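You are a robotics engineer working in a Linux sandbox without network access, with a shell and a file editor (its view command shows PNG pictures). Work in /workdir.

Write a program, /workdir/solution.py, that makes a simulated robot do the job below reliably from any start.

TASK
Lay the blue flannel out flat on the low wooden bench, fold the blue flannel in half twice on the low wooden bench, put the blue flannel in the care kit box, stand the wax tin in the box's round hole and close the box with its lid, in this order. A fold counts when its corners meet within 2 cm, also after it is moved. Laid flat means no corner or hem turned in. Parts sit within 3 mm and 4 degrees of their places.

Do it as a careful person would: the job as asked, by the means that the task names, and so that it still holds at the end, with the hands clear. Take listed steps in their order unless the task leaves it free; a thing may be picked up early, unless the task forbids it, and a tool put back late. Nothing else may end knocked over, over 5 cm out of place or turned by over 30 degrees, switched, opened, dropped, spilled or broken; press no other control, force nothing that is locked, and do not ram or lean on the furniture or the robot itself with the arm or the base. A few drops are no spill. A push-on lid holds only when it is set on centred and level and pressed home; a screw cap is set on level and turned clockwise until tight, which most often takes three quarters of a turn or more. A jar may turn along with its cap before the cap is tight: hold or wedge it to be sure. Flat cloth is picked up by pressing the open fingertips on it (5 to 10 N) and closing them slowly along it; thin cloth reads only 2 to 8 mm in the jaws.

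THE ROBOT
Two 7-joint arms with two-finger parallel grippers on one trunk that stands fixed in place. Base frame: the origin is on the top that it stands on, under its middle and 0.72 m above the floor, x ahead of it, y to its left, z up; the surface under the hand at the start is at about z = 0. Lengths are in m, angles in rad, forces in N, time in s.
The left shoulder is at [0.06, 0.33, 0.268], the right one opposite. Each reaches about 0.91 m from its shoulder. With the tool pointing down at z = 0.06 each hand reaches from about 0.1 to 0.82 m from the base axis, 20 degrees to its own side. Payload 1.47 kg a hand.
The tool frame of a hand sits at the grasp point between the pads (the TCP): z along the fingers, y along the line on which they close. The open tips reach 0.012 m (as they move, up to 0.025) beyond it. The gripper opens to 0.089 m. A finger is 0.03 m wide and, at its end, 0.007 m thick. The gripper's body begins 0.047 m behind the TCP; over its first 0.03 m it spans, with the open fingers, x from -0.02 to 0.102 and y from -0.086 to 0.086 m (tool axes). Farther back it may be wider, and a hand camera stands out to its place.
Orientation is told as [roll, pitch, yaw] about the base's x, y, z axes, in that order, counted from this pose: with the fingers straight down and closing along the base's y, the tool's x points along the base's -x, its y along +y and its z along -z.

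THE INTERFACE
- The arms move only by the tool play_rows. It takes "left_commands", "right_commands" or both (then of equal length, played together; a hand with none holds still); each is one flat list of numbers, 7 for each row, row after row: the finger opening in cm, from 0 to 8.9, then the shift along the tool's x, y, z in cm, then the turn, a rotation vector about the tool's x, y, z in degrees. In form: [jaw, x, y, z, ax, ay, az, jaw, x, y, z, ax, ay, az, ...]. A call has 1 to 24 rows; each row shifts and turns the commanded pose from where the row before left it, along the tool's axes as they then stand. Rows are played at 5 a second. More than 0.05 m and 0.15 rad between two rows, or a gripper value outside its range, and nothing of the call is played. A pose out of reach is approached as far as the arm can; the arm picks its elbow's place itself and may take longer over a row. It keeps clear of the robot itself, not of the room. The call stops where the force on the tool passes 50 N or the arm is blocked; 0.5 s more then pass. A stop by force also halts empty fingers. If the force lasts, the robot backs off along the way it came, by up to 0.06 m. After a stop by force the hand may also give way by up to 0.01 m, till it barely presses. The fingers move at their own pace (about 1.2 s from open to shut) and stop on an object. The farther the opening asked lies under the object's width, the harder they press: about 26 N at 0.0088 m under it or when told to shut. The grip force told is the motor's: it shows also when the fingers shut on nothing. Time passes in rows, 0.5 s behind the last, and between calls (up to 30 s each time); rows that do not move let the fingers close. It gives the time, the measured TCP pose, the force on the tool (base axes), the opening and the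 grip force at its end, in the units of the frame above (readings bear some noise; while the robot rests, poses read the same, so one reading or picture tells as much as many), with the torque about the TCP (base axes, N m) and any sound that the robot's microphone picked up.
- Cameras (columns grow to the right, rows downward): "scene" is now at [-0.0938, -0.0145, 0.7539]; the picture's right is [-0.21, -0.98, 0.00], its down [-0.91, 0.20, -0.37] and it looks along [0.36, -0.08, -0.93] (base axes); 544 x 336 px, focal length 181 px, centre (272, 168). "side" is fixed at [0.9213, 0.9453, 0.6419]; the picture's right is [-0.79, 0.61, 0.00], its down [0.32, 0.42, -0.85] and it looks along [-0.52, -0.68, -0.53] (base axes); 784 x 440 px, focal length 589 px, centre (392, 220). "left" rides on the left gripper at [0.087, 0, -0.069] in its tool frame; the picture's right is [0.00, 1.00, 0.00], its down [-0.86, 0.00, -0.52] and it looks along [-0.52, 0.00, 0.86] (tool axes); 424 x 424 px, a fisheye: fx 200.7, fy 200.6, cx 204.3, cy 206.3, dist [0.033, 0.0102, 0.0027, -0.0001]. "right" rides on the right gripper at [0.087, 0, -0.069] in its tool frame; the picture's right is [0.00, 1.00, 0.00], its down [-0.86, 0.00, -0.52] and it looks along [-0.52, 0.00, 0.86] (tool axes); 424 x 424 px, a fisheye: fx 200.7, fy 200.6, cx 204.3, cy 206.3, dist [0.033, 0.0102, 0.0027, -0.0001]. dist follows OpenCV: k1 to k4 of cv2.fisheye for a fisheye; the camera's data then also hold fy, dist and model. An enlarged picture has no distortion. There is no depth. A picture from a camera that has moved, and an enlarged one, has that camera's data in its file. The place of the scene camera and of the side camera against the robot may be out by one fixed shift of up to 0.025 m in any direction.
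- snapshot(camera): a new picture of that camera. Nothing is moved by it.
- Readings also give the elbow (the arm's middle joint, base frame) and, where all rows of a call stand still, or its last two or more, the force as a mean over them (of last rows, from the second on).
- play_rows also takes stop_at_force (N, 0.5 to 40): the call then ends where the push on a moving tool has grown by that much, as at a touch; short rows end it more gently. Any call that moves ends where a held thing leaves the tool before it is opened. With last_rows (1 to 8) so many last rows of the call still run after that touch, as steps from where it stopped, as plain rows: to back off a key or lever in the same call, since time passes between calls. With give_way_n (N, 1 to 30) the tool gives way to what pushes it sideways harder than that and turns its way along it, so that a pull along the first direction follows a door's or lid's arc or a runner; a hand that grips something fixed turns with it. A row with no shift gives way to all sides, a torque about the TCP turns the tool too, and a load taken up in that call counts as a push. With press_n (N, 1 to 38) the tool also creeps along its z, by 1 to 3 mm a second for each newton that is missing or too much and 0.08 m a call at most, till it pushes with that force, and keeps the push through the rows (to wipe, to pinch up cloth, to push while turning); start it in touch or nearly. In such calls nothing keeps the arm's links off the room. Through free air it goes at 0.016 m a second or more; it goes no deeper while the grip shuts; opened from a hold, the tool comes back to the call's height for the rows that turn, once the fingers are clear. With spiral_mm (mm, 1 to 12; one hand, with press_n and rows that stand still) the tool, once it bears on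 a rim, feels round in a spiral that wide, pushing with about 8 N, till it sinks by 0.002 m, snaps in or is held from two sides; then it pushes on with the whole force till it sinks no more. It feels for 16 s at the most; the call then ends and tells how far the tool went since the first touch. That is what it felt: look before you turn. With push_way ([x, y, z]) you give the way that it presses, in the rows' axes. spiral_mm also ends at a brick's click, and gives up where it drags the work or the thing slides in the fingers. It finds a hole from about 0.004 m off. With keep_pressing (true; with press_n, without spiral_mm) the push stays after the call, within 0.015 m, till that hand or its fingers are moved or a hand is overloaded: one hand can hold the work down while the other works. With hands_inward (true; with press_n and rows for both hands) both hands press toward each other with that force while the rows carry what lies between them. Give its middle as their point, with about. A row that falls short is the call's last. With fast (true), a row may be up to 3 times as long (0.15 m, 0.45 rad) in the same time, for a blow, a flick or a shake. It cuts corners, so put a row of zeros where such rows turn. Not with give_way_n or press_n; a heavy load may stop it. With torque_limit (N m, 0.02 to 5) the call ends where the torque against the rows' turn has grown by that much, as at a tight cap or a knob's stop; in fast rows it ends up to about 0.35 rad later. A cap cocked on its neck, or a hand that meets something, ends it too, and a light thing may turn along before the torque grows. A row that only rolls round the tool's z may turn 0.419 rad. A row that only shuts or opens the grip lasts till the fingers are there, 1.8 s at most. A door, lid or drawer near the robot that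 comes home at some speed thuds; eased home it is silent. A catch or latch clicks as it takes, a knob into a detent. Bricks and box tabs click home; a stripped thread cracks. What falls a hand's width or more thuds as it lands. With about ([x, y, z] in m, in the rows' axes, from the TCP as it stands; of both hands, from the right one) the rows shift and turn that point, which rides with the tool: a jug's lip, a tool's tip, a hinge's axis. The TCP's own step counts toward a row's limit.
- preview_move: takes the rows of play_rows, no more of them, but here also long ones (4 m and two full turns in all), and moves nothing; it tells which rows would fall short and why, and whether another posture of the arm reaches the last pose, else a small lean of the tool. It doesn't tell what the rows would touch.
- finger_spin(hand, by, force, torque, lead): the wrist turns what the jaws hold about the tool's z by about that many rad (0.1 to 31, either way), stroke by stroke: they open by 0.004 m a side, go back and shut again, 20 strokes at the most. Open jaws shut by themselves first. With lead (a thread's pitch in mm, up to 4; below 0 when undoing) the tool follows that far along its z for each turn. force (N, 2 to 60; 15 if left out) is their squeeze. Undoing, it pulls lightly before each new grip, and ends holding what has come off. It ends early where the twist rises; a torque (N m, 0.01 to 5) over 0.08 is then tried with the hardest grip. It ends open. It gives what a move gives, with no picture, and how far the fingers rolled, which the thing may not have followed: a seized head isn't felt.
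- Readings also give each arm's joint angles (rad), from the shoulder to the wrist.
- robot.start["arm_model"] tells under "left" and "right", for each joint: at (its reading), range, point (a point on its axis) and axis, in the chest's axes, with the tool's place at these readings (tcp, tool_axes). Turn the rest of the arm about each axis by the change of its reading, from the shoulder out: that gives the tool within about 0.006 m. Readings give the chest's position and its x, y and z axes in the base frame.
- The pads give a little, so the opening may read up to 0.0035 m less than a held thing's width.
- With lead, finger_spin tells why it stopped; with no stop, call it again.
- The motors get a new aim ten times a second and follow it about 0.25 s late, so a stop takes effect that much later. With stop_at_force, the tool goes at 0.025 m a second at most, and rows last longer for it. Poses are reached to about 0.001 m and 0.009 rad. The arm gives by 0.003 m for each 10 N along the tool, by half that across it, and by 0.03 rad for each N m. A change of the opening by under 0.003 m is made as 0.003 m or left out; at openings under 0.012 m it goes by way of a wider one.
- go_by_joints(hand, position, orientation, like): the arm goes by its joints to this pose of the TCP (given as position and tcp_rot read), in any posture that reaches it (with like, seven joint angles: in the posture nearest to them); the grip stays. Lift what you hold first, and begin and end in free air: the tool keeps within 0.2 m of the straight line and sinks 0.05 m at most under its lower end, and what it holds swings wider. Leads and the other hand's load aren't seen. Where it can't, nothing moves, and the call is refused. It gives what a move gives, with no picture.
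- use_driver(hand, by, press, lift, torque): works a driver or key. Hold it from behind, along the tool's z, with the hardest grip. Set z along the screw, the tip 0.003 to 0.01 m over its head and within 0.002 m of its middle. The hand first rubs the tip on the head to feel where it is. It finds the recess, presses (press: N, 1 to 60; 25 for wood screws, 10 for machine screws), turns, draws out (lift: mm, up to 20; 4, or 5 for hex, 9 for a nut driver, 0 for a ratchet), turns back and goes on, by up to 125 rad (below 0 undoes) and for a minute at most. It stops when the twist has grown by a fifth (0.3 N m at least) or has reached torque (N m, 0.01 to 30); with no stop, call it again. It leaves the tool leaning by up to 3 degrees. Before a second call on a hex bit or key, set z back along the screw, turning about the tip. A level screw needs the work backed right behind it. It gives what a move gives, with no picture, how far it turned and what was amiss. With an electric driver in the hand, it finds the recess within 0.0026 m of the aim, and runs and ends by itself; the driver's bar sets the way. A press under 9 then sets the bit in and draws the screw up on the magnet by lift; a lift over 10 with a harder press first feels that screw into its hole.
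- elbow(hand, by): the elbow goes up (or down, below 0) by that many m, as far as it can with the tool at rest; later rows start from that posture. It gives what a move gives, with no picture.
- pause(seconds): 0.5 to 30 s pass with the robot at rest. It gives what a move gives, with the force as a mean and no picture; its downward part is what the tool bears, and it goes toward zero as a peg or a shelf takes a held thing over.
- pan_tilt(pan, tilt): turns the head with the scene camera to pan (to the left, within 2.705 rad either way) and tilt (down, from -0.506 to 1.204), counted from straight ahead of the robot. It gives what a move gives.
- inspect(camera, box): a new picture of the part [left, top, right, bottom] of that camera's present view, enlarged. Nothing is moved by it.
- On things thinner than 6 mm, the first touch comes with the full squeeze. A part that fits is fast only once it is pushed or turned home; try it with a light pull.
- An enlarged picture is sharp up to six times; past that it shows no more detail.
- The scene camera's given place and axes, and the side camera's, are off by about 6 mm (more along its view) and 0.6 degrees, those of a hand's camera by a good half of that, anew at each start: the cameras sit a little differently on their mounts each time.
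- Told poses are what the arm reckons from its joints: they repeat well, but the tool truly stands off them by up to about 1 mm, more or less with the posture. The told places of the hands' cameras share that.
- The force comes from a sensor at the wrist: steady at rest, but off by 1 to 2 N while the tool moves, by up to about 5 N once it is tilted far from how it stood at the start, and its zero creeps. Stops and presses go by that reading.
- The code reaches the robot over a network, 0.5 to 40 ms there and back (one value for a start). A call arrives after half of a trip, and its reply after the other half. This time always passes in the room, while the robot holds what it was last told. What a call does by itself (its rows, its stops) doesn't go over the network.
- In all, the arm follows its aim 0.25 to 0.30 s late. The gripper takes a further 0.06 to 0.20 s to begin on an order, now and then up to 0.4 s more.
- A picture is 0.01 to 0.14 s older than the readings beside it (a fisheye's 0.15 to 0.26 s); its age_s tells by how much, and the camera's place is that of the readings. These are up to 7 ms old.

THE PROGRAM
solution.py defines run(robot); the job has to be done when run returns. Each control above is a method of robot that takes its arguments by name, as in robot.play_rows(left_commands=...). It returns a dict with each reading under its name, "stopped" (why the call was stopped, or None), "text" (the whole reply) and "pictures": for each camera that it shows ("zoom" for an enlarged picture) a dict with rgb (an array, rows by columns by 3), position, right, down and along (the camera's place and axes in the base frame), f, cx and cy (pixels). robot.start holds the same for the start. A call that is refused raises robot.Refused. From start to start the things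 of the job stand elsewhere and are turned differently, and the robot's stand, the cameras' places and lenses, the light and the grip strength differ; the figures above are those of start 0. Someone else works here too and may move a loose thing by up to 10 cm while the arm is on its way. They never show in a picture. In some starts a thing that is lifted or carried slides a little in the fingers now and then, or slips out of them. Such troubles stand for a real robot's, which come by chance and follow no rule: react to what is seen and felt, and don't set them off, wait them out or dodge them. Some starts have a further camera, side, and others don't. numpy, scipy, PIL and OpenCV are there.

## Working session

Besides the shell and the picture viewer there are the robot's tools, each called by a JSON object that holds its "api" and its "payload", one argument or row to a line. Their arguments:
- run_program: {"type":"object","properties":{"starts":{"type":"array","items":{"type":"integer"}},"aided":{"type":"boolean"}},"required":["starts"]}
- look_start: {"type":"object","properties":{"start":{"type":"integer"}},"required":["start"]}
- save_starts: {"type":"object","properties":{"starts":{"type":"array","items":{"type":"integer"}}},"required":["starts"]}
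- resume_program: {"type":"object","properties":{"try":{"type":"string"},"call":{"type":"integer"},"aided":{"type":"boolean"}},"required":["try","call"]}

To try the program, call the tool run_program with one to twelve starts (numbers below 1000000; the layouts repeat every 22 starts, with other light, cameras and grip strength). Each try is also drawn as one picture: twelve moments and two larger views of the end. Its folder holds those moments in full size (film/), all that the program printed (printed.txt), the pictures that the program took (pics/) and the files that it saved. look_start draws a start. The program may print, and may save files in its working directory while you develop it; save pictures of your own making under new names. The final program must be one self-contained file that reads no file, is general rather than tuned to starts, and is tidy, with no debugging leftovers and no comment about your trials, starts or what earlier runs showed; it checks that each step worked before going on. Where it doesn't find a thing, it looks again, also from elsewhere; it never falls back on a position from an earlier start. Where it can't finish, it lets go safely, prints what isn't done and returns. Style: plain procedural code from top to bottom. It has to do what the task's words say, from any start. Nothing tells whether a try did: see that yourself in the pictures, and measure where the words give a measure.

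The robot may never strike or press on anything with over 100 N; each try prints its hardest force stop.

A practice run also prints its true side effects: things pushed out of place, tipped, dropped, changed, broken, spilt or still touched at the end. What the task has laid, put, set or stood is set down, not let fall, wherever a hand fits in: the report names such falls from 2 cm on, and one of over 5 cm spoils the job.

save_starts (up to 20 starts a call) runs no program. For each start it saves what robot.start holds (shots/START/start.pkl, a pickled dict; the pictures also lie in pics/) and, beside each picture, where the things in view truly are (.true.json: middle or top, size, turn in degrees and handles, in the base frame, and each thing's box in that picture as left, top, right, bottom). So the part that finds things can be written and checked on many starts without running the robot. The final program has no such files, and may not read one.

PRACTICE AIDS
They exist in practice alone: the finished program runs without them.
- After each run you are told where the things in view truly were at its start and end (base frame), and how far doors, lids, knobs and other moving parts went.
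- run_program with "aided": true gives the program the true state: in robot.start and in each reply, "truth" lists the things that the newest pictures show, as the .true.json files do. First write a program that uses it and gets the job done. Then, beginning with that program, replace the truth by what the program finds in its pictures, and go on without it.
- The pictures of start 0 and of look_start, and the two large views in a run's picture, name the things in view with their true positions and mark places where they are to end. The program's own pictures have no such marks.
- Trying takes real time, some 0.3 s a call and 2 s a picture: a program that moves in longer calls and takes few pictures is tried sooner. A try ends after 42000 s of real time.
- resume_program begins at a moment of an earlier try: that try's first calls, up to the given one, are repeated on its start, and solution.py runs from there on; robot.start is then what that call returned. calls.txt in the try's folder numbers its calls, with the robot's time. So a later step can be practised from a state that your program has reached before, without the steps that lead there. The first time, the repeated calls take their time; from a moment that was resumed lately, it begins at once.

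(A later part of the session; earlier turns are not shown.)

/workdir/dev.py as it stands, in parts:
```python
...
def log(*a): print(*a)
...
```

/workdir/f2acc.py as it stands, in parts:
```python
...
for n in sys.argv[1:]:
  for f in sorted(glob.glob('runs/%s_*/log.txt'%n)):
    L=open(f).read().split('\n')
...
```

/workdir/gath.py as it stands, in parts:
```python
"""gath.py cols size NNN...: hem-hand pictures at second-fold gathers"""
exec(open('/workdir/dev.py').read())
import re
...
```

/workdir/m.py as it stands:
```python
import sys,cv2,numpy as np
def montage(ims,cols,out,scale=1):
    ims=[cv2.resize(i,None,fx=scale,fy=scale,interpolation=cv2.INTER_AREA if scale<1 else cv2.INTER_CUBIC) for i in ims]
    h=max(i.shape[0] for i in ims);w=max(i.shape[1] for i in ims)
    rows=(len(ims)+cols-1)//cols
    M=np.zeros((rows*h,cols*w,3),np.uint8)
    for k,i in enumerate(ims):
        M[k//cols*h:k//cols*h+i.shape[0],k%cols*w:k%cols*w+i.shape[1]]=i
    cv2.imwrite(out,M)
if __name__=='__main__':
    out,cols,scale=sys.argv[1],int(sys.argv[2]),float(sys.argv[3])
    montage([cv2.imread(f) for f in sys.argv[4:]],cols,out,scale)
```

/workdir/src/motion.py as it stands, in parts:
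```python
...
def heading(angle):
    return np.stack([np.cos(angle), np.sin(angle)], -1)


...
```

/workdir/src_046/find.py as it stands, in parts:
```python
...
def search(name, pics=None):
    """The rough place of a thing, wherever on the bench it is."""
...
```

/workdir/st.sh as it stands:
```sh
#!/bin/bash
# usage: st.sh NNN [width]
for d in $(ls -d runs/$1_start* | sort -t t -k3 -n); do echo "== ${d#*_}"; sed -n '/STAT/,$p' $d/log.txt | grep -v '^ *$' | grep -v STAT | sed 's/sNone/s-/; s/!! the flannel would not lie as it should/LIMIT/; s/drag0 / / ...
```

{"api": "run_program", "payload": {
  "starts": [1,2,3,4,5,8,9,10,11,12,13,16],
  "aided": true
}}

```text
start 1: the program ran to its end; ended at 359 s after 207 calls; force stops 0; side effects: none; picture: runs/047_start1/film.png
truly, at the start (base frame, m): blue flannel middle [0.445, 0.057, 0.017], its own corners [[0.433, -0.042, 0.017], [0.512, 0.041, 0.001], [0.443, 0.183, 0.001], [0.349, 0.013, 0.002]], 29% lying open; low wooden bench top [0.297, 0.17, 0.0], turned 45.0 degrees; care kit box inside top [0.711, 0.23, 0.005], turned 45.0 degrees; red wax tin middle [0.124, -0.018, 0.016], turned 48.0 degrees; maple box lid middle [0.24, -0.173, 0.018], turned -57.0 degrees
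truly, at the end (base frame, m): blue flannel middle [0.34, 0.189, 0.006], its own corners [[0.192, 0.143, 0.001], [0.355, 0.162, 0.001], [0.409, 0.355, 0.005], [0.199, 0.155, 0.017]], 48% lying open; low wooden bench top [0.297, 0.17, 0.0], turned 45.0 degrees; care kit box inside top [0.711, 0.23, 0.005], turned 45.0 degrees; red wax tin middle [0.124, -0.018, 0.016], turned 48.0 degrees; maple box lid middle [0.24, -0.173, 0.018], turned -57.0 degrees; care kit box middle [0.686, 0.254, 0.022], turned 45.0 degrees
k 0
real 2868

start 2: the program ran to its end; ended at 327 s after 209 calls; force stops 0; side effects: none; picture: runs/047_start2/film.png
truly, at the start (base frame, m): blue flannel middle [0.432, 0.044, 0.019], its own corners [[0.438, -0.043, 0.002], [0.503, 0.033, 0.002], [0.438, 0.136, 0.011], [0.352, -0.022, 0.003]], 28% lying open; low wooden bench top [0.297, 0.17, 0.0], turned 45.0 degrees; care kit box inside top [0.711, 0.23, 0.005], turned 45.0 degrees; red wax tin middle [0.129, -0.005, 0.016], turned 31.0 degrees; maple box lid middle [0.242, -0.192, 0.018], turned -38.0 degrees; care kit box middle [0.686, 0.254, 0.022], turned 45.0 degrees
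truly, at the end (base frame, m): blue flannel middle [0.362, 0.164, 0.002], its own corners [[0.342, -0.041, 0.001], [0.565, 0.153, 0.002], [0.408, 0.337, 0.002], [0.191, 0.179, 0.001]], 87% lying open; low wooden bench top [0.297, 0.17, 0.0], turned 45.0 degrees; care kit box inside top [0.711, 0.23, 0.005], turned 45.0 degrees; red wax tin middle [0.129, -0.005, 0.016], turned 31.0 degrees; maple box lid middle [0.242, -0.192, 0.018], turned -38.0 degrees; care kit box middle [0.686, 0.254, 0.022], turned 45.0 degrees
k 1
real 2223

start 3: the program ran to its end; ended at 430 s after 262 calls; force stops 0; side effects: none; picture: runs/047_start3/film.png
truly, at the start (base frame, m): blue flannel middle [0.4, 0.069, 0.018], its own corners [[0.364, 0.0, 0.001], [0.463, 0.044, 0.002], [0.459, 0.157, 0.008], [0.289, 0.061, 0.003]], 29% lying open; low wooden bench top [0.297, 0.17, 0.0], turned 45.0 degrees; care kit box inside top [0.711, 0.23, 0.005], turned 45.0 degrees; red wax tin middle [0.145, -0.007, 0.016], turned 48.0 degrees; maple box lid middle [0.27, -0.169, 0.018], turned 124.0 degrees
truly, at the end (base frame, m): blue flannel middle [0.531, 0.057, 0.007], its own corners [[0.447, 0.007, 0.004], [0.436, -0.003, 0.011], [0.451, 0.15, 0.002], [0.478, 0.158, 0.001]], 32% lying open; low wooden bench top [0.297, 0.17, 0.0], turned 45.0 degrees; care kit box inside top [0.711, 0.23, 0.005], turned 45.0 degrees; red wax tin middle [0.145, -0.007, 0.016], turned 48.0 degrees; maple box lid middle [0.285, -0.25, 0.018], turned 124.0 degrees; care kit box middle [0.686, 0.254, 0.022], turned 45.0 degrees
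k 2
real 3405

start 4: the program ran to its end; ended at 278 s after 183 calls; force stops 0; side effects: none; picture: runs/047_start4/film.png
truly, at the start (base frame, m): blue flannel middle [0.422, 0.048, 0.018], its own corners [[0.391, -0.03, 0.001], [0.489, 0.018, 0.002], [0.463, 0.152, 0.001], [0.304, 0.021, 0.003]], 30% lying open; low wooden bench top [0.297, 0.17, 0.0], turned 45.0 degrees; care kit box inside top [0.711, 0.23, 0.005], turned 45.0 degrees; red wax tin middle [0.112, -0.02, 0.016], turned 52.0 degrees; maple box lid middle [0.215, -0.185, 0.018], turned 138.0 degrees
truly, at the end (base frame, m): blue flannel middle [0.337, 0.2, 0.001], its own corners [[0.337, -0.009, 0.003], [0.545, 0.199, 0.002], [0.339, 0.409, 0.001], [0.13, 0.199, 0.001]], 100% lying open; low wooden bench top [0.297, 0.17, 0.0], turned 45.0 degrees; care kit box inside top [0.711, 0.23, 0.005], turned 45.0 degrees; red wax tin middle [0.112, -0.02, 0.016], turned 52.0 degrees; maple box lid middle [0.215, -0.185, 0.018], turned 138.0 degrees; care kit box middle [0.686, 0.254, 0.022], turned 45.0 degrees
k 3
real 1601

start 5: the program ran to its end; ended at 346 s after 203 calls; force stops 0; side effects: none; picture: runs/047_start5/film.png
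truly, at the start (base frame, m): blue flannel middle [0.444, -0.025, 0.018], its own corners [[0.41, -0.104, 0.007], [0.509, -0.055, 0.002], [0.454, 0.104, 0.001], [0.348, -0.061, 0.003]], 28% lying open; low wooden bench top [0.262, 0.134, 0.0], turned 45.0 degrees; care kit box inside top [0.675, 0.194, 0.005], turned 45.0 degrees; red wax tin middle [0.093, -0.043, 0.016], turned 56.0 degrees; maple box lid middle [0.226, -0.195, 0.018], turned -42.0 degrees; care kit box middle [0.651, 0.219, 0.022], turned 45.0 degrees
truly, at the end (base frame, m): blue flannel middle [0.345, 0.134, 0.002], its own corners [[0.316, -0.073, 0.002], [0.549, 0.109, 0.001], [0.372, 0.334, 0.002], [0.163, 0.137, 0.001]], 94% lying open; low wooden bench top [0.262, 0.134, 0.0], turned 45.0 degrees; care kit box inside top [0.675, 0.194, 0.005], turned 45.0 degrees; red wax tin middle [0.093, -0.043, 0.016], turned 56.0 degrees; maple box lid middle [0.226, -0.195, 0.018], turned -42.0 degrees; care kit box middle [0.651, 0.219, 0.022], turned 45.0 degrees
k 4
real 2625

start 8: the program ran to its end; ended at 337 s after 210 calls; force stops 0; side effects: none; picture: runs/047_start8/film.png
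truly, at the start (base frame, m): blue flannel middle [0.428, 0.118, 0.017], its own corners [[0.395, 0.039, 0.005], [0.496, 0.082, 0.002], [0.485, 0.217, 0.001], [0.314, 0.088, 0.004]], 33% lying open; low wooden bench top [0.297, 0.17, 0.0], turned 45.0 degrees; care kit box inside top [0.711, 0.23, 0.005], turned 45.0 degrees; red wax tin middle [0.125, -0.038, 0.016], turned 53.0 degrees; maple box lid middle [0.244, -0.195, 0.018], turned -40.0 degrees; care kit box middle [0.686, 0.254, 0.022], turned 45.0 degrees
truly, at the end (base frame, m): blue flannel middle [0.702, 0.235, 0.009], its own corners [[0.599, 0.241, 0.008], [0.605, 0.238, 0.007], [0.604, 0.245, 0.006], [0.615, 0.242, 0.013]], 26% lying open; low wooden bench top [0.297, 0.17, 0.0], turned 45.0 degrees; care kit box inside top [0.711, 0.23, 0.005], turned 45.0 degrees; red wax tin middle [0.125, -0.038, 0.016], turned 53.0 degrees; maple box lid middle [0.244, -0.195, 0.018], turned -40.0 degrees; care kit box middle [0.686, 0.254, 0.022], turned 45.0 degrees
k 5
real 2344

start 9: the program ran to its end; ended at 289 s after 184 calls; force stops 0; side effects: none; picture: runs/047_start9/film.png
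truly, at the start (base frame, m): blue flannel middle [0.452, 0.018, 0.017], its own corners [[0.446, -0.073, 0.01], [0.518, 0.008, 0.001], [0.46, 0.121, 0.001], [0.353, -0.056, 0.002]], 30% lying open; low wooden bench top [0.297, 0.17, 0.0], turned 45.0 degrees; care kit box inside top [0.711, 0.23, 0.005], turned 45.0 degrees; red wax tin middle [0.13, -0.007, 0.016], turned 59.0 degrees; maple box lid middle [0.264, -0.189, 0.018], turned -18.0 degrees; care kit box middle [0.686, 0.254, 0.022], turned 45.0 degrees
truly, at the end (base frame, m): blue flannel middle [0.331, 0.185, 0.001], its own corners [[0.355, -0.022, 0.001], [0.536, 0.211, 0.002], [0.307, 0.39, 0.001], [0.123, 0.161, 0.001]], 99% lying open; low wooden bench top [0.297, 0.17, 0.0], turned 45.0 degrees; care kit box inside top [0.711, 0.23, 0.005], turned 45.0 degrees; red wax tin middle [0.13, -0.007, 0.016], turned 59.0 degrees; maple box lid middle [0.264, -0.189, 0.018], turned -18.0 degrees; care kit box middle [0.686, 0.254, 0.022], turned 45.0 degrees
k 6
real 1585

start 10: the program ran to its end; ended at 367 s after 234 calls; force stops 0; side effects: none; picture: runs/047_start10/film.png
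truly, at the start (base frame, m): blue flannel middle [0.425, 0.058, 0.017], its own corners [[0.41, -0.025, 0.001], [0.492, 0.045, 0.002], [0.458, 0.158, 0.017], [0.316, -0.005, 0.004]], 32% lying open; low wooden bench top [0.297, 0.099, 0.0], turned 45.0 degrees; care kit box inside top [0.711, 0.159, 0.005], turned 45.0 degrees; red wax tin middle [0.132, -0.084, 0.016], turned 35.0 degrees; maple box lid middle [0.3, -0.265, 0.018], turned 140.0 degrees; care kit box middle [0.686, 0.184, 0.022], turned 45.0 degrees
truly, at the end (base frame, m): blue flannel middle [0.348, 0.03, 0.008], its own corners [[0.249, 0.045, 0.001], [0.255, 0.039, 0.001], [0.288, 0.105, 0.001], [0.276, 0.094, 0.003]], 28% lying open; low wooden bench top [0.297, 0.099, 0.0], turned 45.0 degrees; care kit box inside top [0.711, 0.159, 0.005], turned 45.0 degrees; red wax tin middle [0.132, -0.084, 0.016], turned 35.0 degrees; maple box lid middle [0.3, -0.265, 0.018], turned 140.0 degrees
k 7
real 2654

start 11: the program ran to its end; ended at 355 s after 211 calls; force stops 0; side effects: none; picture: runs/047_start11/film.png
truly, at the start (base frame, m): blue flannel middle [0.455, 0.08, 0.018], its own corners [[0.439, -0.001, 0.006], [0.512, 0.077, 0.001], [0.465, 0.193, 0.001], [0.364, 0.019, 0.004]], 30% lying open; low wooden bench top [0.297, 0.17, 0.0], turned 45.0 degrees; care kit box inside top [0.711, 0.23, 0.005], turned 45.0 degrees; red wax tin middle [0.124, -0.026, 0.016], turned 47.0 degrees; maple box lid middle [0.26, -0.179, 0.018], turned 114.0 degrees; care kit box middle [0.686, 0.254, 0.022], turned 45.0 degrees
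truly, at the end (base frame, m): blue flannel middle [0.373, 0.239, 0.009], its own corners [[0.381, 0.253, 0.001], [0.43, 0.378, 0.001], [0.44, 0.37, 0.006], [0.218, 0.188, 0.003]], 42% lying open; low wooden bench top [0.297, 0.17, 0.0], turned 45.0 degrees; care kit box inside top [0.711, 0.23, 0.005], turned 45.0 degrees; red wax tin middle [0.124, -0.026, 0.016], turned 47.0 degrees; maple box lid middle [0.259, -0.189, 0.018], turned 111.0 degrees; care kit box middle [0.686, 0.254, 0.022], turned 45.0 degrees
k 8
real 2590

start 12: the program ran to its end; ended at 316 s after 236 calls; force stops 0; side effects: none; picture: runs/047_start12/film.png
truly, at the start (base frame, m): blue flannel middle [0.47, 0.024, 0.017], its own corners [[0.439, -0.069, 0.006], [0.533, -0.004, 0.002], [0.523, 0.118, 0.016], [0.35, -0.02, 0.002]], 34% lying open; low wooden bench top [0.332, 0.134, 0.0], turned 45.0 degrees; care kit box inside top [0.746, 0.194, 0.005], turned 45.0 degrees; red wax tin middle [0.159, -0.041, 0.016], turned 52.0 degrees; maple box lid middle [0.28, -0.231, 0.018], turned -58.0 degrees; care kit box middle [0.721, 0.219, 0.022], turned 45.0 degrees
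truly, at the end (base frame, m): blue flannel middle [0.348, 0.26, 0.004], its own corners [[0.186, 0.15, 0.001], [0.335, 0.3, 0.002], [0.555, 0.26, 0.009], [0.307, 0.355, 0.006]], 45% lying open; low wooden bench top [0.332, 0.134, 0.0], turned 45.0 degrees; care kit box inside top [0.746, 0.194, 0.005], turned 45.0 degrees; red wax tin middle [0.159, -0.041, 0.016], turned 52.0 degrees; maple box lid middle [0.28, -0.231, 0.018], turned -58.0 degrees
k 9
real 2437

start 13: the program ran to its end; ended at 372 s after 217 calls; force stops 0; side effects: none; picture: runs/047_start13/film.png
truly, at the start (base frame, m): blue flannel middle [0.359, 0.099, 0.017], its own corners [[0.329, 0.005, 0.008], [0.42, 0.082, 0.002], [0.388, 0.195, 0.003], [0.251, 0.062, 0.002]], 28% lying open; low wooden bench top [0.297, 0.17, 0.0], turned 45.0 degrees; care kit box inside top [0.711, 0.23, 0.005], turned 45.0 degrees; red wax tin middle [0.126, -0.011, 0.016], turned 74.0 degrees; maple box lid middle [0.22, -0.223, 0.018], turned 43.0 degrees
truly, at the end (base frame, m): blue flannel middle [0.402, 0.116, 0.002], its own corners [[0.234, 0.107, 0.001], [0.474, 0.259, 0.005], [0.491, 0.239, 0.004], [0.254, 0.072, 0.002]], 55% lying open; low wooden bench top [0.297, 0.17, 0.0], turned 45.0 degrees; care kit box inside top [0.711, 0.23, 0.005], turned 45.0 degrees; red wax tin middle [0.126, -0.011, 0.016], turned 74.0 degrees; maple box lid middle [0.22, -0.223, 0.018], turned 43.0 degrees; care kit box middle [0.686, 0.254, 0.022], turned 45.0 degrees
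k 10
real 2929

start 16: the program ran to its end; ended at 336 s after 211 calls; force stops 0; side effects: none; picture: runs/047_start16/film.png
truly, at the start (base frame, m): blue flannel middle [0.466, 0.123, 0.018], its own corners [[0.442, 0.03, 0.017], [0.528, 0.11, 0.002], [0.445, 0.237, 0.001], [0.373, 0.084, 0.002]], 25% lying open; low wooden bench top [0.297, 0.17, 0.0], turned 45.0 degrees; care kit box inside top [0.711, 0.23, 0.005], turned 45.0 degrees; red wax tin middle [0.122, -0.017, 0.016], turned 72.0 degrees; maple box lid middle [0.218, -0.18, 0.018], turned 143.0 degrees
truly, at the end (base frame, m): blue flannel middle [0.708, 0.232, 0.01], its own corners [[0.605, 0.236, 0.007], [0.611, 0.232, 0.006], [0.613, 0.249, 0.007], [0.618, 0.242, 0.012]], 26% lying open; low wooden bench top [0.297, 0.17, 0.0], turned 45.0 degrees; care kit box inside top [0.711, 0.23, 0.005], turned 45.0 degrees; red wax tin middle [0.122, -0.017, 0.016], turned 72.0 degrees; maple box lid middle [0.218, -0.18, 0.018], turned 143.0 degrees; care kit box middle [0.686, 0.254, 0.022], turned 45.0 degrees
k 11
real 2308
```

```bash
cd /workdir; ./st.sh 047 300
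```

```text
== start1
 30s s- a0.30 [102 116] o0.29 z60: (l2* r3)drag37 tease r3(60,30):54 
 67s s- a0.36 [ 90 121 157 189] o0.36 z59: (l2* r3) (60,54)z0.1 l2.6 (60,60)z0.0 r2.6 span257 
 129s s- a0.97 D16/16 [278 286 287 289] o0.96 z15: hem0 298 lx:40/rx:38 
 150s s0 a1.00 D15/16 [287 290 294 294] o0.98 z8: diag 13 in45 pull9.6 
 170s s0 a1.01 D-1/-2 [289 292 294 295] o0.99 z7: way-51 turn-7 tip0.35 score l2.9 hem[285 289 295 290] z10 l2.9/r2.9 sym-130,-140,116,131 l2.9/r2.9 
 234s s- a0.54 [16 35] o0.53 z16: askew0.0/0.0 peel129/246 skim p3.5 z1.9 l0.6 skim p4.5 z1.8 l2.9 skim p3.5 z2.2 r3.5 skim p3.0 z2.8 r3.2 skim p2.5 z2.6 r4.5 skim p2.0 z3.2 r6.7 span254 LIMIT
== start2
 33s s- a0.28 [ 89 100] o0.28 z64: (l2 r3*)drag10 tease l2(42,24):70 tease r3(60,44):60 share0.86 
 69s s- a0.32 [ 91 103] o0.32 z55: (l2* r3) tease l2(28,16):70 
 96s s- a0.39 [102 130 179 233] o0.39 z52: (l2* r3) (28,60)z0.1 l2.8 (40,32)z0.1 r2.8 span267 
 165s s- a0.94 D13/13 [253 284 289 296] o0.91 z16: hem0 307 lx:61/rx:29 
 185s s0 a0.99 D18/19 [283 290 292 295] o0.98 z11: diag 13 in45 pull10.7 
 206s s0 a1.01 D1/1 [289 293 294 297] o1.00 z6: way-55 turn-15 tip0.35 score l2.8 hem[283 289 294 293] z10 l3.2/r2.8 sym-132,-139,117,129 l2.8/r2.8 
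 270s s- a0.54 [16 33] o0.53 z15: askew0.0/0.0 peel126/246 skim p3.5 z1.9 l2.1 skim p3.5 z2.4 r2.8 span254 LIMIT
== start3
 28s s- a0.30 [ 97 108] o0.29 z58: (l2* r3)drag34 tease l2(60,30):70 tease r3(60,16):70 share0.61 
 62s s- a0.36 [117 120 137 214] o0.35 z51: (l1* rx)drag329 tease l1(22,20):70 
 89s s- a0.42 [120 160 161 216] o0.41 z51: (l1* rx)drag360 (60,60)z0.3 l2.4 (lx* r0) (54,50)z0.1 r2.9 span252 
 175s s0 a0.99 D-5/-2 [276 284 284 295] o0.96 z17: hem0 287 lx:34/rx:34 
 196s s0 a1.02 D2/-1 [291 292 294 295] o1.00 z8: diag 20 in45 pull4.8 
 217s s0 a1.03 D8/3 [292 294 295 296] o1.00 z7: way133 turn0 tip0.35 score l2.9 hem[293 291 286 293] z11 l3.2/r2.4 sym-131,-130,131,131 l2.9/r2.4 
 280s s1 a0.53 [5 5] o0.50 z11: hem r way-8 turn-53 tip0.55 
   in8 p11 l3.2/r3.6 sym127,-125,-131,127 l3.2/r2.9 
 322s s- a0.31 [84] o0.30 z30: 0(-18 26 z1) 1(-30 31 z8) 2(25 -31 z1) 3(23 -27 z2) askew0.0/1.1 peel-8/97 skim p3.5 z6.1 l0.8 skim p4.5 z5.8 l1.6 skim p5.5 z6.1 l1.2 skim p6.5 z5.7 l6.0 skim p3.5 z3.7 r3.2 span105 LIMIT
== start4
 27s s- a0.30 [101 109] o0.30 z57: (l2* r3) tease l2(60,50):70 
 54s s- a0.38 [107 113] o0.38 z47: (l2* r3) (60,60)z-0.3 l2.3 (60,60)z0.2 r2.9 span262 
 122s s- a0.96 D19/16 [277 285 286 291] o0.95 z15: hem0 305 lx:43/rx:34 
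 143s s0 a0.99 D18/19 [285 289 293 295] o1.00 z8: diag 13 in45 pull10.6 
 163s s0 a1.01 D3/3 [291 293 296 296] o0.98 z7: diag 13 in45 pull5.3 
 182s s0 a1.01 D1/2 [292 293 294 296] o0.99 z7: way-52 turn-7 tip0.35 score l2.9 hem[287 286 296 291] z8 l11.3/r2.9 sym-131,-134,121,131 !! the fingers got a poor bite 
 253s s- a0.97 D2/1 [277 285 289 292] o0.97 z14: hem1 277 lx:39/rx:39 LIMIT refused
== start5
 30s s- a0.28 [ 76 111] o0.28 z54: (l2* r3)drag36 tease r3(60,34):46 
 66s s- a0.30 [ 47 111] o0.30 z55: (l2* r3) (60,46)z-0.2 l2.6 (42,60)z0.8 r3.2 span251 
 131s s- a0.94 D23/21 [278 280 289 289] o0.94 z16: hem0 298 lx:41/rx:41 
 152s s0 a1.00 D14/14 [289 291 294 297] o1.00 z8: diag 13 in45 pull8.9 
 172s s0 a1.00 D-3/-3 [292 293 294 296] o0.98 z7: way-53 turn-7 tip0.35 score l2.9 hem[287 290 296 290] z8 l3.2/r2.9 sym-132,-141,120,128 l2.9/r2.9 
 235s s- a0.53 [11 30] o0.53 z15: askew0.0/0.0 peel128/245 skim p3.5 z1.7 l1.3 skim p4.5 z1.7 l3.5 skim p4.0 z1.9 l3.2 skim p3.5 z2.0 l2.6 skim p3.5 z2.3 r2.9 span265 LIMIT
== start8
 32s s- a0.33 [ 95 110] o0.33 z54: (l2* r3) tease l2(60,30):58 
 60s s- a0.37 [108 114] o0.37 z52: (l2* r3) (60,38)z0.4 l2.7 (60,60)z0.0 r2.4 span261 
 130s s- a0.89 D25/15 [246 270 281 294] o0.88 z28: hem0 291 lx:72/rx:33 
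 151s s0 a0.99 D28/27 [287 287 290 292] o0.97 z8: diag 13 in45 pull13.3 
 170s s0 a1.01 D4/4 [294 294 294 294] o1.00 z7: diag 13 in45 pull5.9 
 191s s0 a0.99 D-4/-5 [289 291 292 293] o0.98 z7: way-56 turn-15 tip0.35 score l3.2 hem[288 291 293 289] z8 l2.7/r4.4 sym-133,-130,126,127 l2.7/r2.4 
 256s s1 a0.51 [3 5] o0.51 z11: hem l way5 turn-30 tip0.55 
   in3 p11 l4.8/r4.0 sym130,-134,-133,128 l4.8/r3.6 
 298s s2 a0.27 [10] o0.27 z16: 0(4 4 z1) 1(2 -5 z2) 2(-6 0 z1) 3(-1 1 z9) dress5  F-0.6 
 312s s2 a0.27 [10] o0.27 z16: 0(4 3 z1) 1(2 -5 z2) 2(-6 -0 z1) 3(0 2 z7) l3.6 l3.2 l3.2 LIMIT
== start9
 28s s- a0.30 [ 95 109] o0.30 z62: (l2* r3)drag25 tease l2(38,34):70 
 55s s- a0.35 [106 108] o0.36 z47: (l2* r3) (60,58)z0.8 l2.9 (60,60)z-0.4 r2.9 span262 
 127s s- a0.96 D21/16 [276 283 288 294] o0.95 z15: hem0 306 lx:20/rx:31 
 148s s0 a0.99 D19/18 [286 288 293 295] o0.98 z6: diag 13 in45 pull10.2 
 167s s0 a1.00 D1/-0 [290 294 295 295] o1.00 z7: way-53 turn-15 tip0.35 score l2.9 hem[283 289 294 291] z12 l10.7/r2.9 sym-130,-135,119,129 !! the fingers got a poor bite 
 244s s- a0.96 D2/-1 [271 286 290 292] o0.95 z17: hem1 270 l2:10/rx:43 
 266s s0 a0.99 D8/7 [289 290 294 296] o0.99 z6: diag 13 in45 pull6.8 LIMIT
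== start10
 28s s- a0.32 [ 96 108] o0.32 z53: (l2 r3*) tease l2(60,34):70 tease r3(60,42):70 share0.51 
 65s s- a0.34 [112 113] o0.34 z49: (l2* r3) tease l2(28,46):62 
 93s s- a0.33 [111 112] o0.33 z47: (l2* r3) (50,46)z0.4 l10.8 (60,52)z-0.3 r2.7 span267 
 162s s- a0.89 D14/18 [242 287 292 293] o0.88 z32: hem0 299 lx:34/rx:17 
 182s s- a0.98 D15/17 [278 287 295 297] o0.98 z13: hem1 279 l2:0/rx:27 
 205s s0 a1.01 D4/8 [293 294 295 297] o1.00 z7: diag 13 in45 pull6.9 
 225s s0 a1.01 D-5/-3 [292 295 295 297] o1.00 z7: way-65 turn-22 tip0.35 score l2.7 hem[287 289 297 292] z9 l3.2/r2.7 sym-134,-134,126,124 l2.4/r2.7 
 287s s1 a0.52 [4 5] o0.51 z14: hem l way4 turn-22 tip0.55 
   in8 p11 l2.7/r4.0 sym129,-137,-133,129 
   in12 p14 l2.7/r4.0 sym129,-133,-130,127 
   in10 p14 l2.7/r3.6 sym129,-135,-132,127 l2.7/r3.6 LIMIT
== start11
 27s s- a0.30 [ 78 107] o0.30 z55: (l2* r3) tease l2(60,34):70 
 55s s- a0.38 [103 104] o0.39 z47: (l2* r3) (60,60)z-0.4 l2.5 (60,60)z0.3 r2.7 span262 
 122s s- a0.96 D19/15 [276 282 287 291] o0.95 z15: hem0 303 lx:42/rx:38 
 142s s0 a0.99 D13/13 [285 289 293 296] o0.99 z7: diag 13 in45 pull8.6 
 162s s0 a1.00 D1/0 [288 294 296 297] o1.00 z7: way-64 turn-22 tip0.35 score l2.7 hem[276 289 298 293] z10 l3.2/r2.7 sym-141,-139,115,119 l2.7/r2.7 
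 224s s- a0.56 [24 30] o0.56 z11: askew0.0/0.0 peel116/250 skim p3.5 z1.9 l1.5 skim p4.5 z1.1 l0.0 skim p5.5 z0.9 l3.2 skim p5.0 z1.1 l3.5 skim p3.5 z2.5 r0.0 skim p4.5 z2.4 r2.5 span270 LIMIT
== start12
 34s s- a0.34 [102 114] o0.34 z51: (l2 r3*) tease l2(60,32):70 tease r3(60,46):70 share0.42 
 67s s- a0.36 [114 118] o0.35 z51: (l2* r3) (36,36)z0.9 l2.9 (60,56)z0.3 r2.0 slip (lx* r3) (32,54)z1.3 r3.2 span244 
 174s s- a0.47 [ 76 167 207 234] o0.46 z28: (lx rx*)drag20 tease rx(40,60):70 
 204s s- a0.48 [ 78 207 229 239] o0.47 z30: (lx rx*)drag226 tease rx(26,60):64 
 237s s- a0.48 [ 79 222 227 257] o0.48 z22: (lx rx*)drag283 (16,60)z1.2 r3.6 (lx rx*) (60,60)z0.2 l3.6 span240 LIMIT
== start13
 33s s- a0.29 [ 97 117] o0.28 z55: (l2* r3)drag39 tease l2(60,24):70 tease r3(60,44):70 share0.64 
 67s s- a0.37 [110 124 142 207] o0.36 z55: (l2* r3) (44,60)z-0.2 l2.9 (60,60)z-0.1 r2.3 span267 
 135s s- a0.96 D19/13 [277 280 287 294] o0.93 z15: hem0 309 lx:39/rx:39 
 155s s0 a1.01 D16/16 [287 289 294 298] o0.98 z7: diag 13 in45 pull9.5 
 174s s0 a1.02 D-2/-3 [291 293 295 297] o1.00 z6: way-52 turn-7 tip0.35 score l2.9 hem[281 290 298 291] z10 l2.9/r2.3 sym-139,-138,118,119 l2.9/r2.3 
 237s s- a0.56 [21 31] o0.55 z12: askew0.0/0.0 peel128/246 skim p3.5 z2.4 l0.4 skim p4.5 z1.3 l0.8 skim p5.5 z1.5 l2.9 skim p3.5 z2.0 r1.2 skim p4.5 z1.9 r0.4 skim p5.5 z1.6 r0.0 skim p6.5 z1.8 r0.8 !! the fingers caught nothing LIMIT
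== start16
 27s s- a0.25 [ 89 118] o0.25 z54: (l2* r3)drag62 tease l2(24,56):70 tease r3(60,50):70 share0.84 refused 
 63s s- a0.41 [107 127 198 203] o0.41 z45: (l2* r3) (60,60)z0.1 l2.7 (60,60)z0.1 r2.7 span257 
 130s s- a0.97 D18/14 [278 284 287 290] o0.96 z15: hem0 305 lx:29/rx:41 
 151s s0 a1.00 D17/19 [287 288 295 295] o0.99 z9: diag 13 in45 pull10.5 
 170s s0 a1.00 D-0/1 [289 292 294 294] o0.99 z7: way-55 turn-15 tip0.35 score l2.7 hem[287 288 296 290] z9 l3.6/r2.7 sym-132,-132,124,128 l3.3/r2.7 
 233s s1 a0.51 [3 7] o0.51 z10: hem l way12 turn-22 tip0.55 
   in8 p11 l2.7/r2.7 sym129,-130,-132,125 
   in12 p14 l3.6/r3.6 sym131,-129,-132,127 l3.6/r3.3 
 295s s2 a0.27 [28] o0.26 z28: 0(8 1 z1) 1(7 -9 z1) 2(-16 6 z1) 3(2 1 z7) dress5  F-0.3 
 308s s2 a0.27 [28] o0.26 z28: 0(8 1 z1) 1(7 -9 z1) 2(-16 6 z1) 3(1 2 z5) l3.6 l3.3 l3.3 LIMIT
```

```bash
cd /workdir; cat > f2data.py <<'EOF'
exec(open('/workdir/dev.py').read())
import re,ast
rows=[]
for d in sorted(glob.glob('runs/0[234]*_start*'),key=lambda d:(d[5:8],int(d.split('start')[1]))):
    if not os.path.exists(d+'/log.txt'): continue
    txt=open(d+'/log.txt').read(); b=re.search(r"'bias1': (-?[\d.]+)",txt)
    stat=txt[txt.find('STAT'):]
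    flat=None; cur=None; way=None; n=0; turn=0
    for l in txt[:txt.find('STAT')].split('\n'):
        m=re.search(r'landing \[.*\] way (-?\d+) turn (-?\d+)',l)
        if m:
            way=heading(np.radians(float(m[1]))); turn=np.radians(float(m[2]))
            if cur is not None and 'way2' not in cur: cur['way2']=way
            continue
        m=re.search(r'\] seen (\w+) true (\[\[.*\]\])',l)
        if m:
            oc=np.array(ast.literal_eval(m[2]))
            if cur is not None:
                if cur['w']:
                    cur['res']=1000*np.linalg.norm(oc[:,None]-oc[None],axis=-1).max(); cur['oc']=oc; rows.append(cur)
                cur=None
            if m[1]=='0': flat=oc
            elif m[1]=='1' and flat is not None and way is not None:
                w0=np.array([[np.cos(turn),np.sin(turn)],[-np.sin(turn),np.cos(turn)]])@way
                low=np.argsort(-flat[:,:2]@w0)[:2]; up=np.argsort(flat[:,:2]@w0)[:2]
                n+=1
                cur=dict(d=d[5:],n=n,t=float(l[1:7]),b=b[1] if b else '-',prot=1000*(oc[up,:2].mean(0)-oc[low,:2].mean(0))@way,low=low,up=up,w=[],way1=way,before=oc); flat=None
            continue
        m=re.search(r'\] bite (left|right) \[(.*?)\].* w ([\d.]+)',l)
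        if m and cur is not None: cur['w'].append((m[1][0],1000*float(m[3]),np.array(m[2].split(),float)))
pickle.dump(rows,open('/tmp/f2rows.pkl','wb'))
for r in rows:
    hem=min(r['w'][:2],key=lambda x:x[2][:2]@r['way1'])[0]
    ws=[x for x in r['w'] if x[0]==hem]
    ins=1000*(ws[0][2][:2]-r['before'][r['up'],:2].mean(0))@r['way1']
    print(r['d'],r['n'],'b',r['b'],'prot %3.0f'%r['prot'],'in %3.0f'%ins,hem,' '.join('%.1f'%x[1] for x in ws),'| res %.0f'%r['res'])
EOF
python3 f2data.py | awk '{printf "%-62s", $0; if (NR%2==0) print ""}'
```

```text
029_start6 1 b - prot  -5 in  18 l 10.7 9.5 2.7 | res 81      032_start5 1 b - prot  -1 in  16 l 78.7 | res 288             
033_start0 1 b - prot -22 in  18 l 2.9 2.6 3.5 2.9 | res 288  033_start1 1 b - prot  -2 in  20 l 3.5 11.2 2.9 0.0 3.2 | res 283
033_start2 1 b - prot  -5 in  18 l 3.5 2.8 | res 110          033_start4 1 b - prot  -2 in  17 l 2.3 3.2 2.9 10.7 | res 299 
033_start5 1 b - prot  -1 in  18 l 11.5 4.8 4.5 9.9 | res 291 033_start6 1 b - prot  -2 in  16 l 6.0 4.0 | res 13           
033_start7 1 b - prot  -1 in  16 l 4.0 11.6 2.3 7.3 3.6 | res 286033_start9 1 b - prot  -0 in  20 l 2.3 5.2 11.3 3.2 | res 278 
037_start0 1 b 0.0015 prot  -4 in   3 l 11.2 10.9 10.9 | res 298037_start1 1 b 0.0015 prot  -2 in   2 l 10.2 10.9 11.2 | res 293
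037_start3 1 b 0.0015 prot   6 in  -6 l 10.8 4.0 4.0 | res 40 037_start4 1 b 0.0015 prot   0 in  -0 l 4.9 4.3 | res 28      
037_start5 1 b 0.0015 prot   1 in  -1 l 4.8 4.8 | res 19      037_start7 1 b 0.0015 prot  -2 in   1 l 4.0 4.0 | res 20      
037_start8 1 b 0.0015 prot   0 in  -2 l 10.8 10.4 12.4 | res 297037_start10 1 b 0.0015 prot  -1 in  -1 l 4.8 4.8 | res 26     
037_start11 1 b 0.0015 prot  -6 in   2 l 7.5 11.5 4.0 4.0 | res 29038_start4 1 b 0.0 prot  -3 in   3 l 12.5 4.9 4.9 | res 31    
038_start12 1 b 0.0 prot  -2 in   2 l 4.0 4.0 | res 28        038_start13 1 b 0.0 prot  -3 in   0 l 4.4 4.4 4.4 | res 15    
038_start14 1 b 0.0 prot  -1 in  -1 l 12.5 4.9 4.9 | res 28   038_start18 1 b 0.0 prot  -2 in   1 l 4.7 4.7 | res 56        
038_start19 1 b 0.0 prot  -1 in  -1 l 4.4 4.0 | res 20        038_start20 1 b 0.0 prot  -4 in   2 l 3.9 3.9 | res 16        
039_start2 1 b 0.0 prot  -1 in   0 l 5.3 5.3 | res 11         039_start3 1 b 0.0 prot  -1 in  -2 l 2.9 3.6 3.6 | res 43     
039_start6 1 b 0.0 prot  -3 in   1 l 2.5 4.0 4.0 | res 35     039_start9 1 b 0.0 prot  -1 in   2 l 5.2 5.2 | res 12         
039_start10 1 b 0.0 prot  -6 in   1 l 4.4 4.0 | res 8         039_start13 1 b 0.0 prot  -3 in   1 l 4.4 4.4 | res 11        
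039_start16 1 b 0.0 prot   3 in  -3 l 4.5 4.5 | res 21        039_start17 1 b 0.0 prot  -0 in  -2 l 2.3 4.3 4.3 | res 32    
039_start18 1 b 0.0 prot  -2 in  -3 l 2.8 4.0 4.0 | res 76    039_start19 1 b 0.0 prot  -4 in   0 l 3.2 4.8 4.4 | res 10    
039_start21 1 b 0.0 prot  -2 in  -1 l 3.2 12.0 3.6 3.6 | res 12040_start2 1 b 0.0 prot  -3 in   9 l 3.5 3.5 | res 11         
040_start3 1 b 0.0 prot  -1 in   6 r 5.3 4.8 | res 31         040_start9 1 b 0.0 prot  -3 in   7 r 2.9 2.9 3.2 2.9 | res 67 
040_start10 1 b 0.0 prot   1 in   1 l 6.0 4.8 | res 13        040_start15 1 b 0.0 prot  -1 in   2 l 2.8 4.8 4.8 | res 23    
040_start17 1 b 0.0 prot   0 in   4 l 3.3 2.6 | res 98        040_start18 1 b 0.0 prot  -1 in   6 r 3.7 3.7 | res 18        
040_start19 1 b 0.0 prot  -3 in   9 l 4.0 3.6 | res 13        040_start21 1 b 0.0 prot  -2 in   4 r 2.9 3.2 2.9 | res 17    
043_start3 1 b 0.0 prot  -1 in   9 l 2.9 2.9 2.9 4.0 2.4 | res 86043_start4 1 b 0.0 prot  -3 in   7 l 4.3 4.3 | res 18         
043_start8 1 b 0.0 prot  -3 in   8 l 4.0 3.6 | res 24         043_start10 1 b 0.0 prot   0 in   8 l 4.8 4.8 | res 18        
043_start13 1 b 0.0 prot  -2 in   7 l 4.8 4.4 | res 13        043_start15 1 b 0.0 prot  -4 in  11 l 4.8 4.8 | res 15        
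043_start16 1 b 0.0 prot  -3 in  10 r 3.9 2.7 | res 65        043_start19 1 b 0.0 prot  -2 in   6 l 4.0 3.6 | res 13        
043_start20 1 b 0.0 prot   0 in   5 l 3.1 3.9 3.6 | res 17    044_start2 1 b 0.0 prot  -2 in  38 l 0.0 0.0 0.0 0.0 0.0 0.0 | res 295
044_start3 1 b 0.0 prot  -2 in   8 r 2.9 4.0 3.6 | res 23     044_start9 1 b 0.0 prot  -7 in  52 l 0.9 0.0 0.0 0.9 0.0 0.0 | res 294
044_start10 1 b 0.0 prot  -1 in   8 l 4.8 4.8 | res 18        044_start13 1 b 0.0 prot  -3 in  10 l 5.2 4.8 | res 13        
044_start16 1 b 0.0 prot  -1 in   7 l 4.8 4.5 | res 18        044_start18 1 b 0.0 prot  -3 in  40 l 1.9 2.8 0.0 3.1 0.0 0.0 | res 298
044_start19 1 b 0.0 prot  -2 in   7 l 2.7 3.2 2.7 | res 54    044_start20 1 b 0.0 prot  -3 in  10 l 5.6 5.3 | res 12        
044_start21 1 b 0.0 prot  -2 in   7 r 6.5 6.5 | res 20        045_start2 1 b 0.0 prot  -3 in  13 l 5.9 2.8 11.5 11.5 11.9 11.2 3.8 11.2 | res 272
045_start3 1 b 0.0 prot  -2 in   9 r 4.3 3.6 4.0 11.5 2.4 11.5 6.0 4.3 | res 268045_start4 1 b 0.0 prot  -2 in  26 l 4.3 3.5 11.6 4.9 7.5 11.3 11.3 | res 275
045_start8 1 b 0.0 prot  -3 in  23 l 4.0 11.6 11.6 3.6 11.6 12.4 | res 223045_start9 1 b 0.0 prot  -3 in  28 l 6.4 11.6 8.7 11.3 11.6 3.2 11.9 10.4 | res 250
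045_start10 1 b 0.0 prot  -1 in  27 l 5.2 4.8 2.4 4.0 10.4 6.8 4.0 | res 264045_start13 1 b 0.0 prot  -2 in   8 l 5.2 8.5 11.6 4.4 11.6 11.6 | res 280
045_start13 2 b 0.0 prot  -1 in  12 l 6.4 6.0 | res 11        045_start16 1 b 0.0 prot  -3 in   7 l 2.7 4.5 3.9 11.1 10.8 11.1 11.7 | res 284
045_start16 2 b 0.0 prot  -1 in   9 l 6.0 6.0 | res 11        045_start18 1 b 0.0 prot  -2 in  10 l 2.8 2.8 4.7 6.8 11.5 10.9 4.0 4.0 | res 276
045_start19 1 b 0.0 prot  -4 in  32 l 2.3 2.7 22.1 4.0 12.0 10.5 11.5 | res 278045_start20 1 b 0.0 prot  -3 in   8 l 3.6 8.1 12.0 12.0 11.5 3.9 | res 275
045_start21 1 b 0.0 prot  -2 in  25 l 3.2 6.0 11.5 11.5 4.0 10.0 | res 262046_start0 1 b 0.0 prot  -3 in  12 l 3.5 3.5 | res 40         
046_start1 1 b 0.0 prot  -2 in  10 l 11.2 11.2 | res 286      046_start5 1 b 0.0 prot  -2 in   5 l 2.6 3.5 | res 50         
046_start6 1 b 0.0 prot   0 in   2 l 11.5 12.0 | res 288      046_start7 1 b 0.0 prot  -2 in   9 l 5.0 5.0 | res 11         
046_start11 1 b 0.0 prot  -3 in  12 l 4.5 4.0 | res 26        046_start11 2 b 0.0 prot  -4 in   9 l 4.5 4.5 | res 23        
046_start12 1 b 0.0 prot  -3 in  10 l 2.9 4.0 4.0 | res 28    046_start14 1 b 0.0 prot  -3 in  10 l 4.9 4.6 | res 37        
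046_start14 2 b 0.0 prot  -3 in   8 r 6.5 5.3 | res 23        046_start15 1 b 0.0 prot  -4 in  11 l 4.8 4.4 | res 23        
046_start17 1 b 0.0 prot  -3 in  10 l 7.3 4.0 | res 19        046_start22 1 b 0.0 prot  -2 in  11 l 2.3 3.9 3.9 | res 29    
046_start22 2 b 0.0 prot  -7 in   7 l 8.5 4.4 | res 24        046_start23 1 b 0.0 prot  -2 in   9 l 3.5 3.5 | res 45        
047_start3 1 b - prot  -2 in   6 r 3.6 2.9 | res 84           047_start8 1 b - prot  -2 in  -1 l 4.8 4.8 | res 10           
047_start16 1 b - prot  -4 in   5 l 2.7 3.6 3.6 | res 28      
```

```bash
cd /workdir; cat mkresume.py src/state.py; ls runs | awk -F_ '{c[$1]++; n[$1]=$0} END{for(k in c) print k, c[k], n[k]}' | sort | awk '{printf "%s | ", $0}'; echo; for d in runs/047_start8; do grep -E "seen|gathered left|landed" $d/log.txt | cut -c1-60; done; tail -5 runs/047_start8/calls.txt | cut -c1-200
```

```text
"""mkresume.py NNN_S clock : writes src/state.py with what the program knew at the last picture before that clock"""
exec(open('/workdir/dev.py').read())
import re
d='runs/'+sys.argv[1].replace('_','_start'); t=float(sys.argv[2])
ev=[e for e in events(d) if e['clock']<=t]; e=ev[-1]
def tr(name):
    for x in ev[::-1]:
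        r=etruth(x,name)
        if r: return r
box,lid,tin,cl=(tr(n) for n in('care kit box','maple box lid','red wax tin','blue flannel'))
calls=[l.split() for l in open(d+'/calls.txt') if re.match(r'\d+ ',l)]
n=[c for c in calls if float(c[1])<=e['clock']+0.051][-1]
print('call',n,e['tag'],e['clock'])
side=glob.glob(d+'/pics/000_side.json')
s='def restore(robot):\n    ROBOT.update(robot.start, robot=robot)\n    ROBOT["bench pictures"] = []\n    JAW.update({h: (0 if ROBOT[h + "_grasp_force"] > 5 else width(h)) for h in HANDS})\n'
s+='    MOUNT.update({k: np.array(v) for k, v in %r.items()})\n'%{k:v.round(5).tolist() for k,v in e['mount'].items()}
s+='    AT.update(box=np.array(%r + [np.radians(%r), RIM, 0, 0]), lid=np.array(%r + [np.radians(%r), LID_TOP, 0, 0]), tin=np.array(%r + [0, TIN_TOP, 0, 0]), flannel=np.array(%r))\n'%(box['centre'][:2],box['yaw'],lid['centre'][:2],lid['yaw'],tin['centre'][:2],cl['centre'][:2])
learn_bench([evpic(x) for x in ev[:3]])
s+='    BENCH[:] = %r\n'%BENCH.round(4).tolist()
ways=re.findall(r'way(-?\d+)',open(d+'/log.txt').read().split('STAT')[-1])
s+='    AT["creases"] = [heading(np.radians(%s))]\n'%(ways[0] if ways else 0)
if side:
    p=json.load(open(side[0])); s+='    if type(robot).__name__ != "Mock": SIDECAM["side"] = {k: np.array(v) for k, v in %r.items()}\n'%{k:p[k] for k in('position','right','down','along','f','cx','cy')}
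s+='    if type(robot).__name__ == "Mock": robot.cloth = rectangle(AT["flannel"], angle_of(AT["creases"][0]), (0.148, 0.296)); robot.box[:2] = AT["box"][:2]; robot.lid[:3] = AT["lid"][:3]\n'
open('src/state.py','w').write(s); print(s)
def restore(robot):
    ROBOT.update(robot.start, robot=robot)
    ROBOT["bench pictures"] = []
    JAW.update({h: (0 if ROBOT[h + "_grasp_force"] > 5 else width(h)) for h in HANDS})
    MOUNT.update({k: np.array(v) for k, v in {'left': [0.00283, -0.00138, -0.00228, 0.00392, -0.00035, 0.00125], 'right': [0.0, 0.0, 0.0, 0.0, 0.0, 0.0]}.items()})
    AT.update(box=np.array([0.686, 0.254] + [np.radians(45.0), RIM, 0, 0]), lid=np.array([0.215, -0.185] + [np.radians(138.0), LID_TOP, 0, 0]), tin=np.array([0.112, -0.02] + [0, TIN_TOP, 0, 0]), flannel=np.array([0.402, 0.098]))
    BENCH[:] = [5.0161, 4.7735, 4.4613]
    AT["creases"] = [heading(np.radians(-52))]
    if type(robot).__name__ != "Mock": SIDECAM["side"] = {k: np.array(v) for k, v in {'position': [1.3127, -0.3746, 0.3526], 'right': [0.4056, 0.914, 0.0], 'down': [0.1938, -0.086, -0.9773], 'along': [-0.8933, 0.3964, -0.2121], 'f': 556.2, 'cx': 392.0, 'cy': 220.0}.items()}
    if type(robot).__name__ == "Mock": robot.cloth = rectangle(AT["flannel"], angle_of(AT["creases"][0]), (0.148, 0.296)); robot.box[:2] = AT["box"][:2]; robot.lid[:3] = AT["lid"][:3]
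003 1 003_start4 | 004 4 004_start9 | 005 1 005_start2 | 006 12 006_start8 | 007 12 007_start8 | 008 12 008_start9 | 009 1 009_start18 | 010 1 010_start18 | 011 1 011_start18 | 012 1 012_start18 | 013 1 013_start18 | 014 1 014_start18 | 015 1 015_start18 | 016 1 016_start18 | 017 1 017_start18 | 018 1 018_start18 | 019 1 019_start18 | 020 1 020_start18 | 021 1 021_start18 | 022 1 022_start18 | 023 1 023_start18 | 024 1 024_start18 | 025 1 025_start18 | 026 1 026_start18 | 027 1 027_start18 | 028 12 028_start9 | 029 12 029_start9 | 030 1 030_start0 | 031 1 031_start4 | 032 12 032_start9 | 033 12 033_start9 | 034 1 034_start4 | 035 1 035_start4 | 036 1 036_start4 | 037 12 037_start9 | 038 12 038_start5 | 039 12 039_start9 | 040 12 040_start9 | 041 1 041_start0 | 042 1 042_start1 | 043 12 043_start8 | 044 12 044_start9 | 045 12 045_start9 | 046 12 046_start7 | 047 12 047_start9 | 
[  32.3   121] seen None true [[0.395, 0.039, 0.005], [0.496
[  60.3   255] seen None true [[0.396, 0.041, 0.004], [0.496
[ 129.7   739] seen None true [[0.363, -0.043, 0.001], [0.55
[ 151.1   832] seen 0 true [[0.367, -0.012, 0.001], [0.547, 
[ 170.4   925] seen 0 true [[0.366, -0.012, 0.001], [0.556, 
[ 190.7  1027] seen 0 true [[0.365, -0.008, 0.001], [0.555, 
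[ 238.6  1420] gathered left [ 0.4349  0.3     0.0013 -2.289
[ 245.4  1530] fold landed true [[0.253, 0.07, 0.001], [0.49
[ 255.5  1587] seen 1 true [[0.253, 0.07, 0.001], [0.498, 0.
[ 279.1  1837] gathered left [ 0.3745  0.1558  0.002  -0.96 
[ 287.5  1991] fold landed true [[0.314, 0.139, 0.001], [0.3
[ 298.2  2051] seen 2 true [[0.314, 0.139, 0.001], [0.317, 0
[ 311.5  2122] seen 2 true [[0.314, 0.139, 0.001], [0.317, 0
[ 331.2  2302] box landed true [[0.599, 0.241, 0.008], [0.60
206 331.2 s play_rows
207 331.2 s inspect
208 332.4 s play_rows
209 334.4 s play_rows
210 336.9 s go_by_joints
```

```bash
cd /workdir; for r in 045; do ./st.sh $r 200 | grep -E "==|^   " ; done | cut -c1-110 | head -90
```

```text
== start2
   in10 p16 l11.2/r3.8 sym124,-127,-118,127 
   in5 p16 l11.5/r4.9 sym125,-128,-119,128 !! the fingers got a poor bite 
== start3
   in10 p16 l4.0/r5.3 sym110,-117,-123,105 l4.0/r4.8 
== start4
== start8
== start9
   in10 p16 l10.7/r9.6 sym120,-119,-109,124 
   in5 p16 l9.9/r10.4 sym119,-120,-110,122 !! the fingers got a poor bite 
== start10
== start13
   in10 p16 l11.6/r12.3 sym123,-134,-127,114 
   in5 p16 l11.2/r6.4 sym122,-132,-126,113 !! the fingers got a poor bite 
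   in10 p16 l6.4/r4.4 sym131,-133,-133,131 l6.0/r4.4 
== start16
   in10 p16 l6.0/r3.6 sym131,-133,-134,130 l6.0/r3.6 
== start18
   in10 p16 l11.5/r2.8 sym121,-134,-119,120 
   in5 p16 l11.2/r4.0 sym121,-131,-117,119 !! the fingers got a poor bite 
== start19
   in10 p16 l11.5/r7.6 sym116,-138,-128,117 
   in5 p16 l11.1/r12.0 sym113,-140,-131,115 !! the fingers got a poor bite 
== start20
== start21
   in10 p16 l6.5/r3.6 sym113,-131,-120,103 l4.3/r3.2 
```

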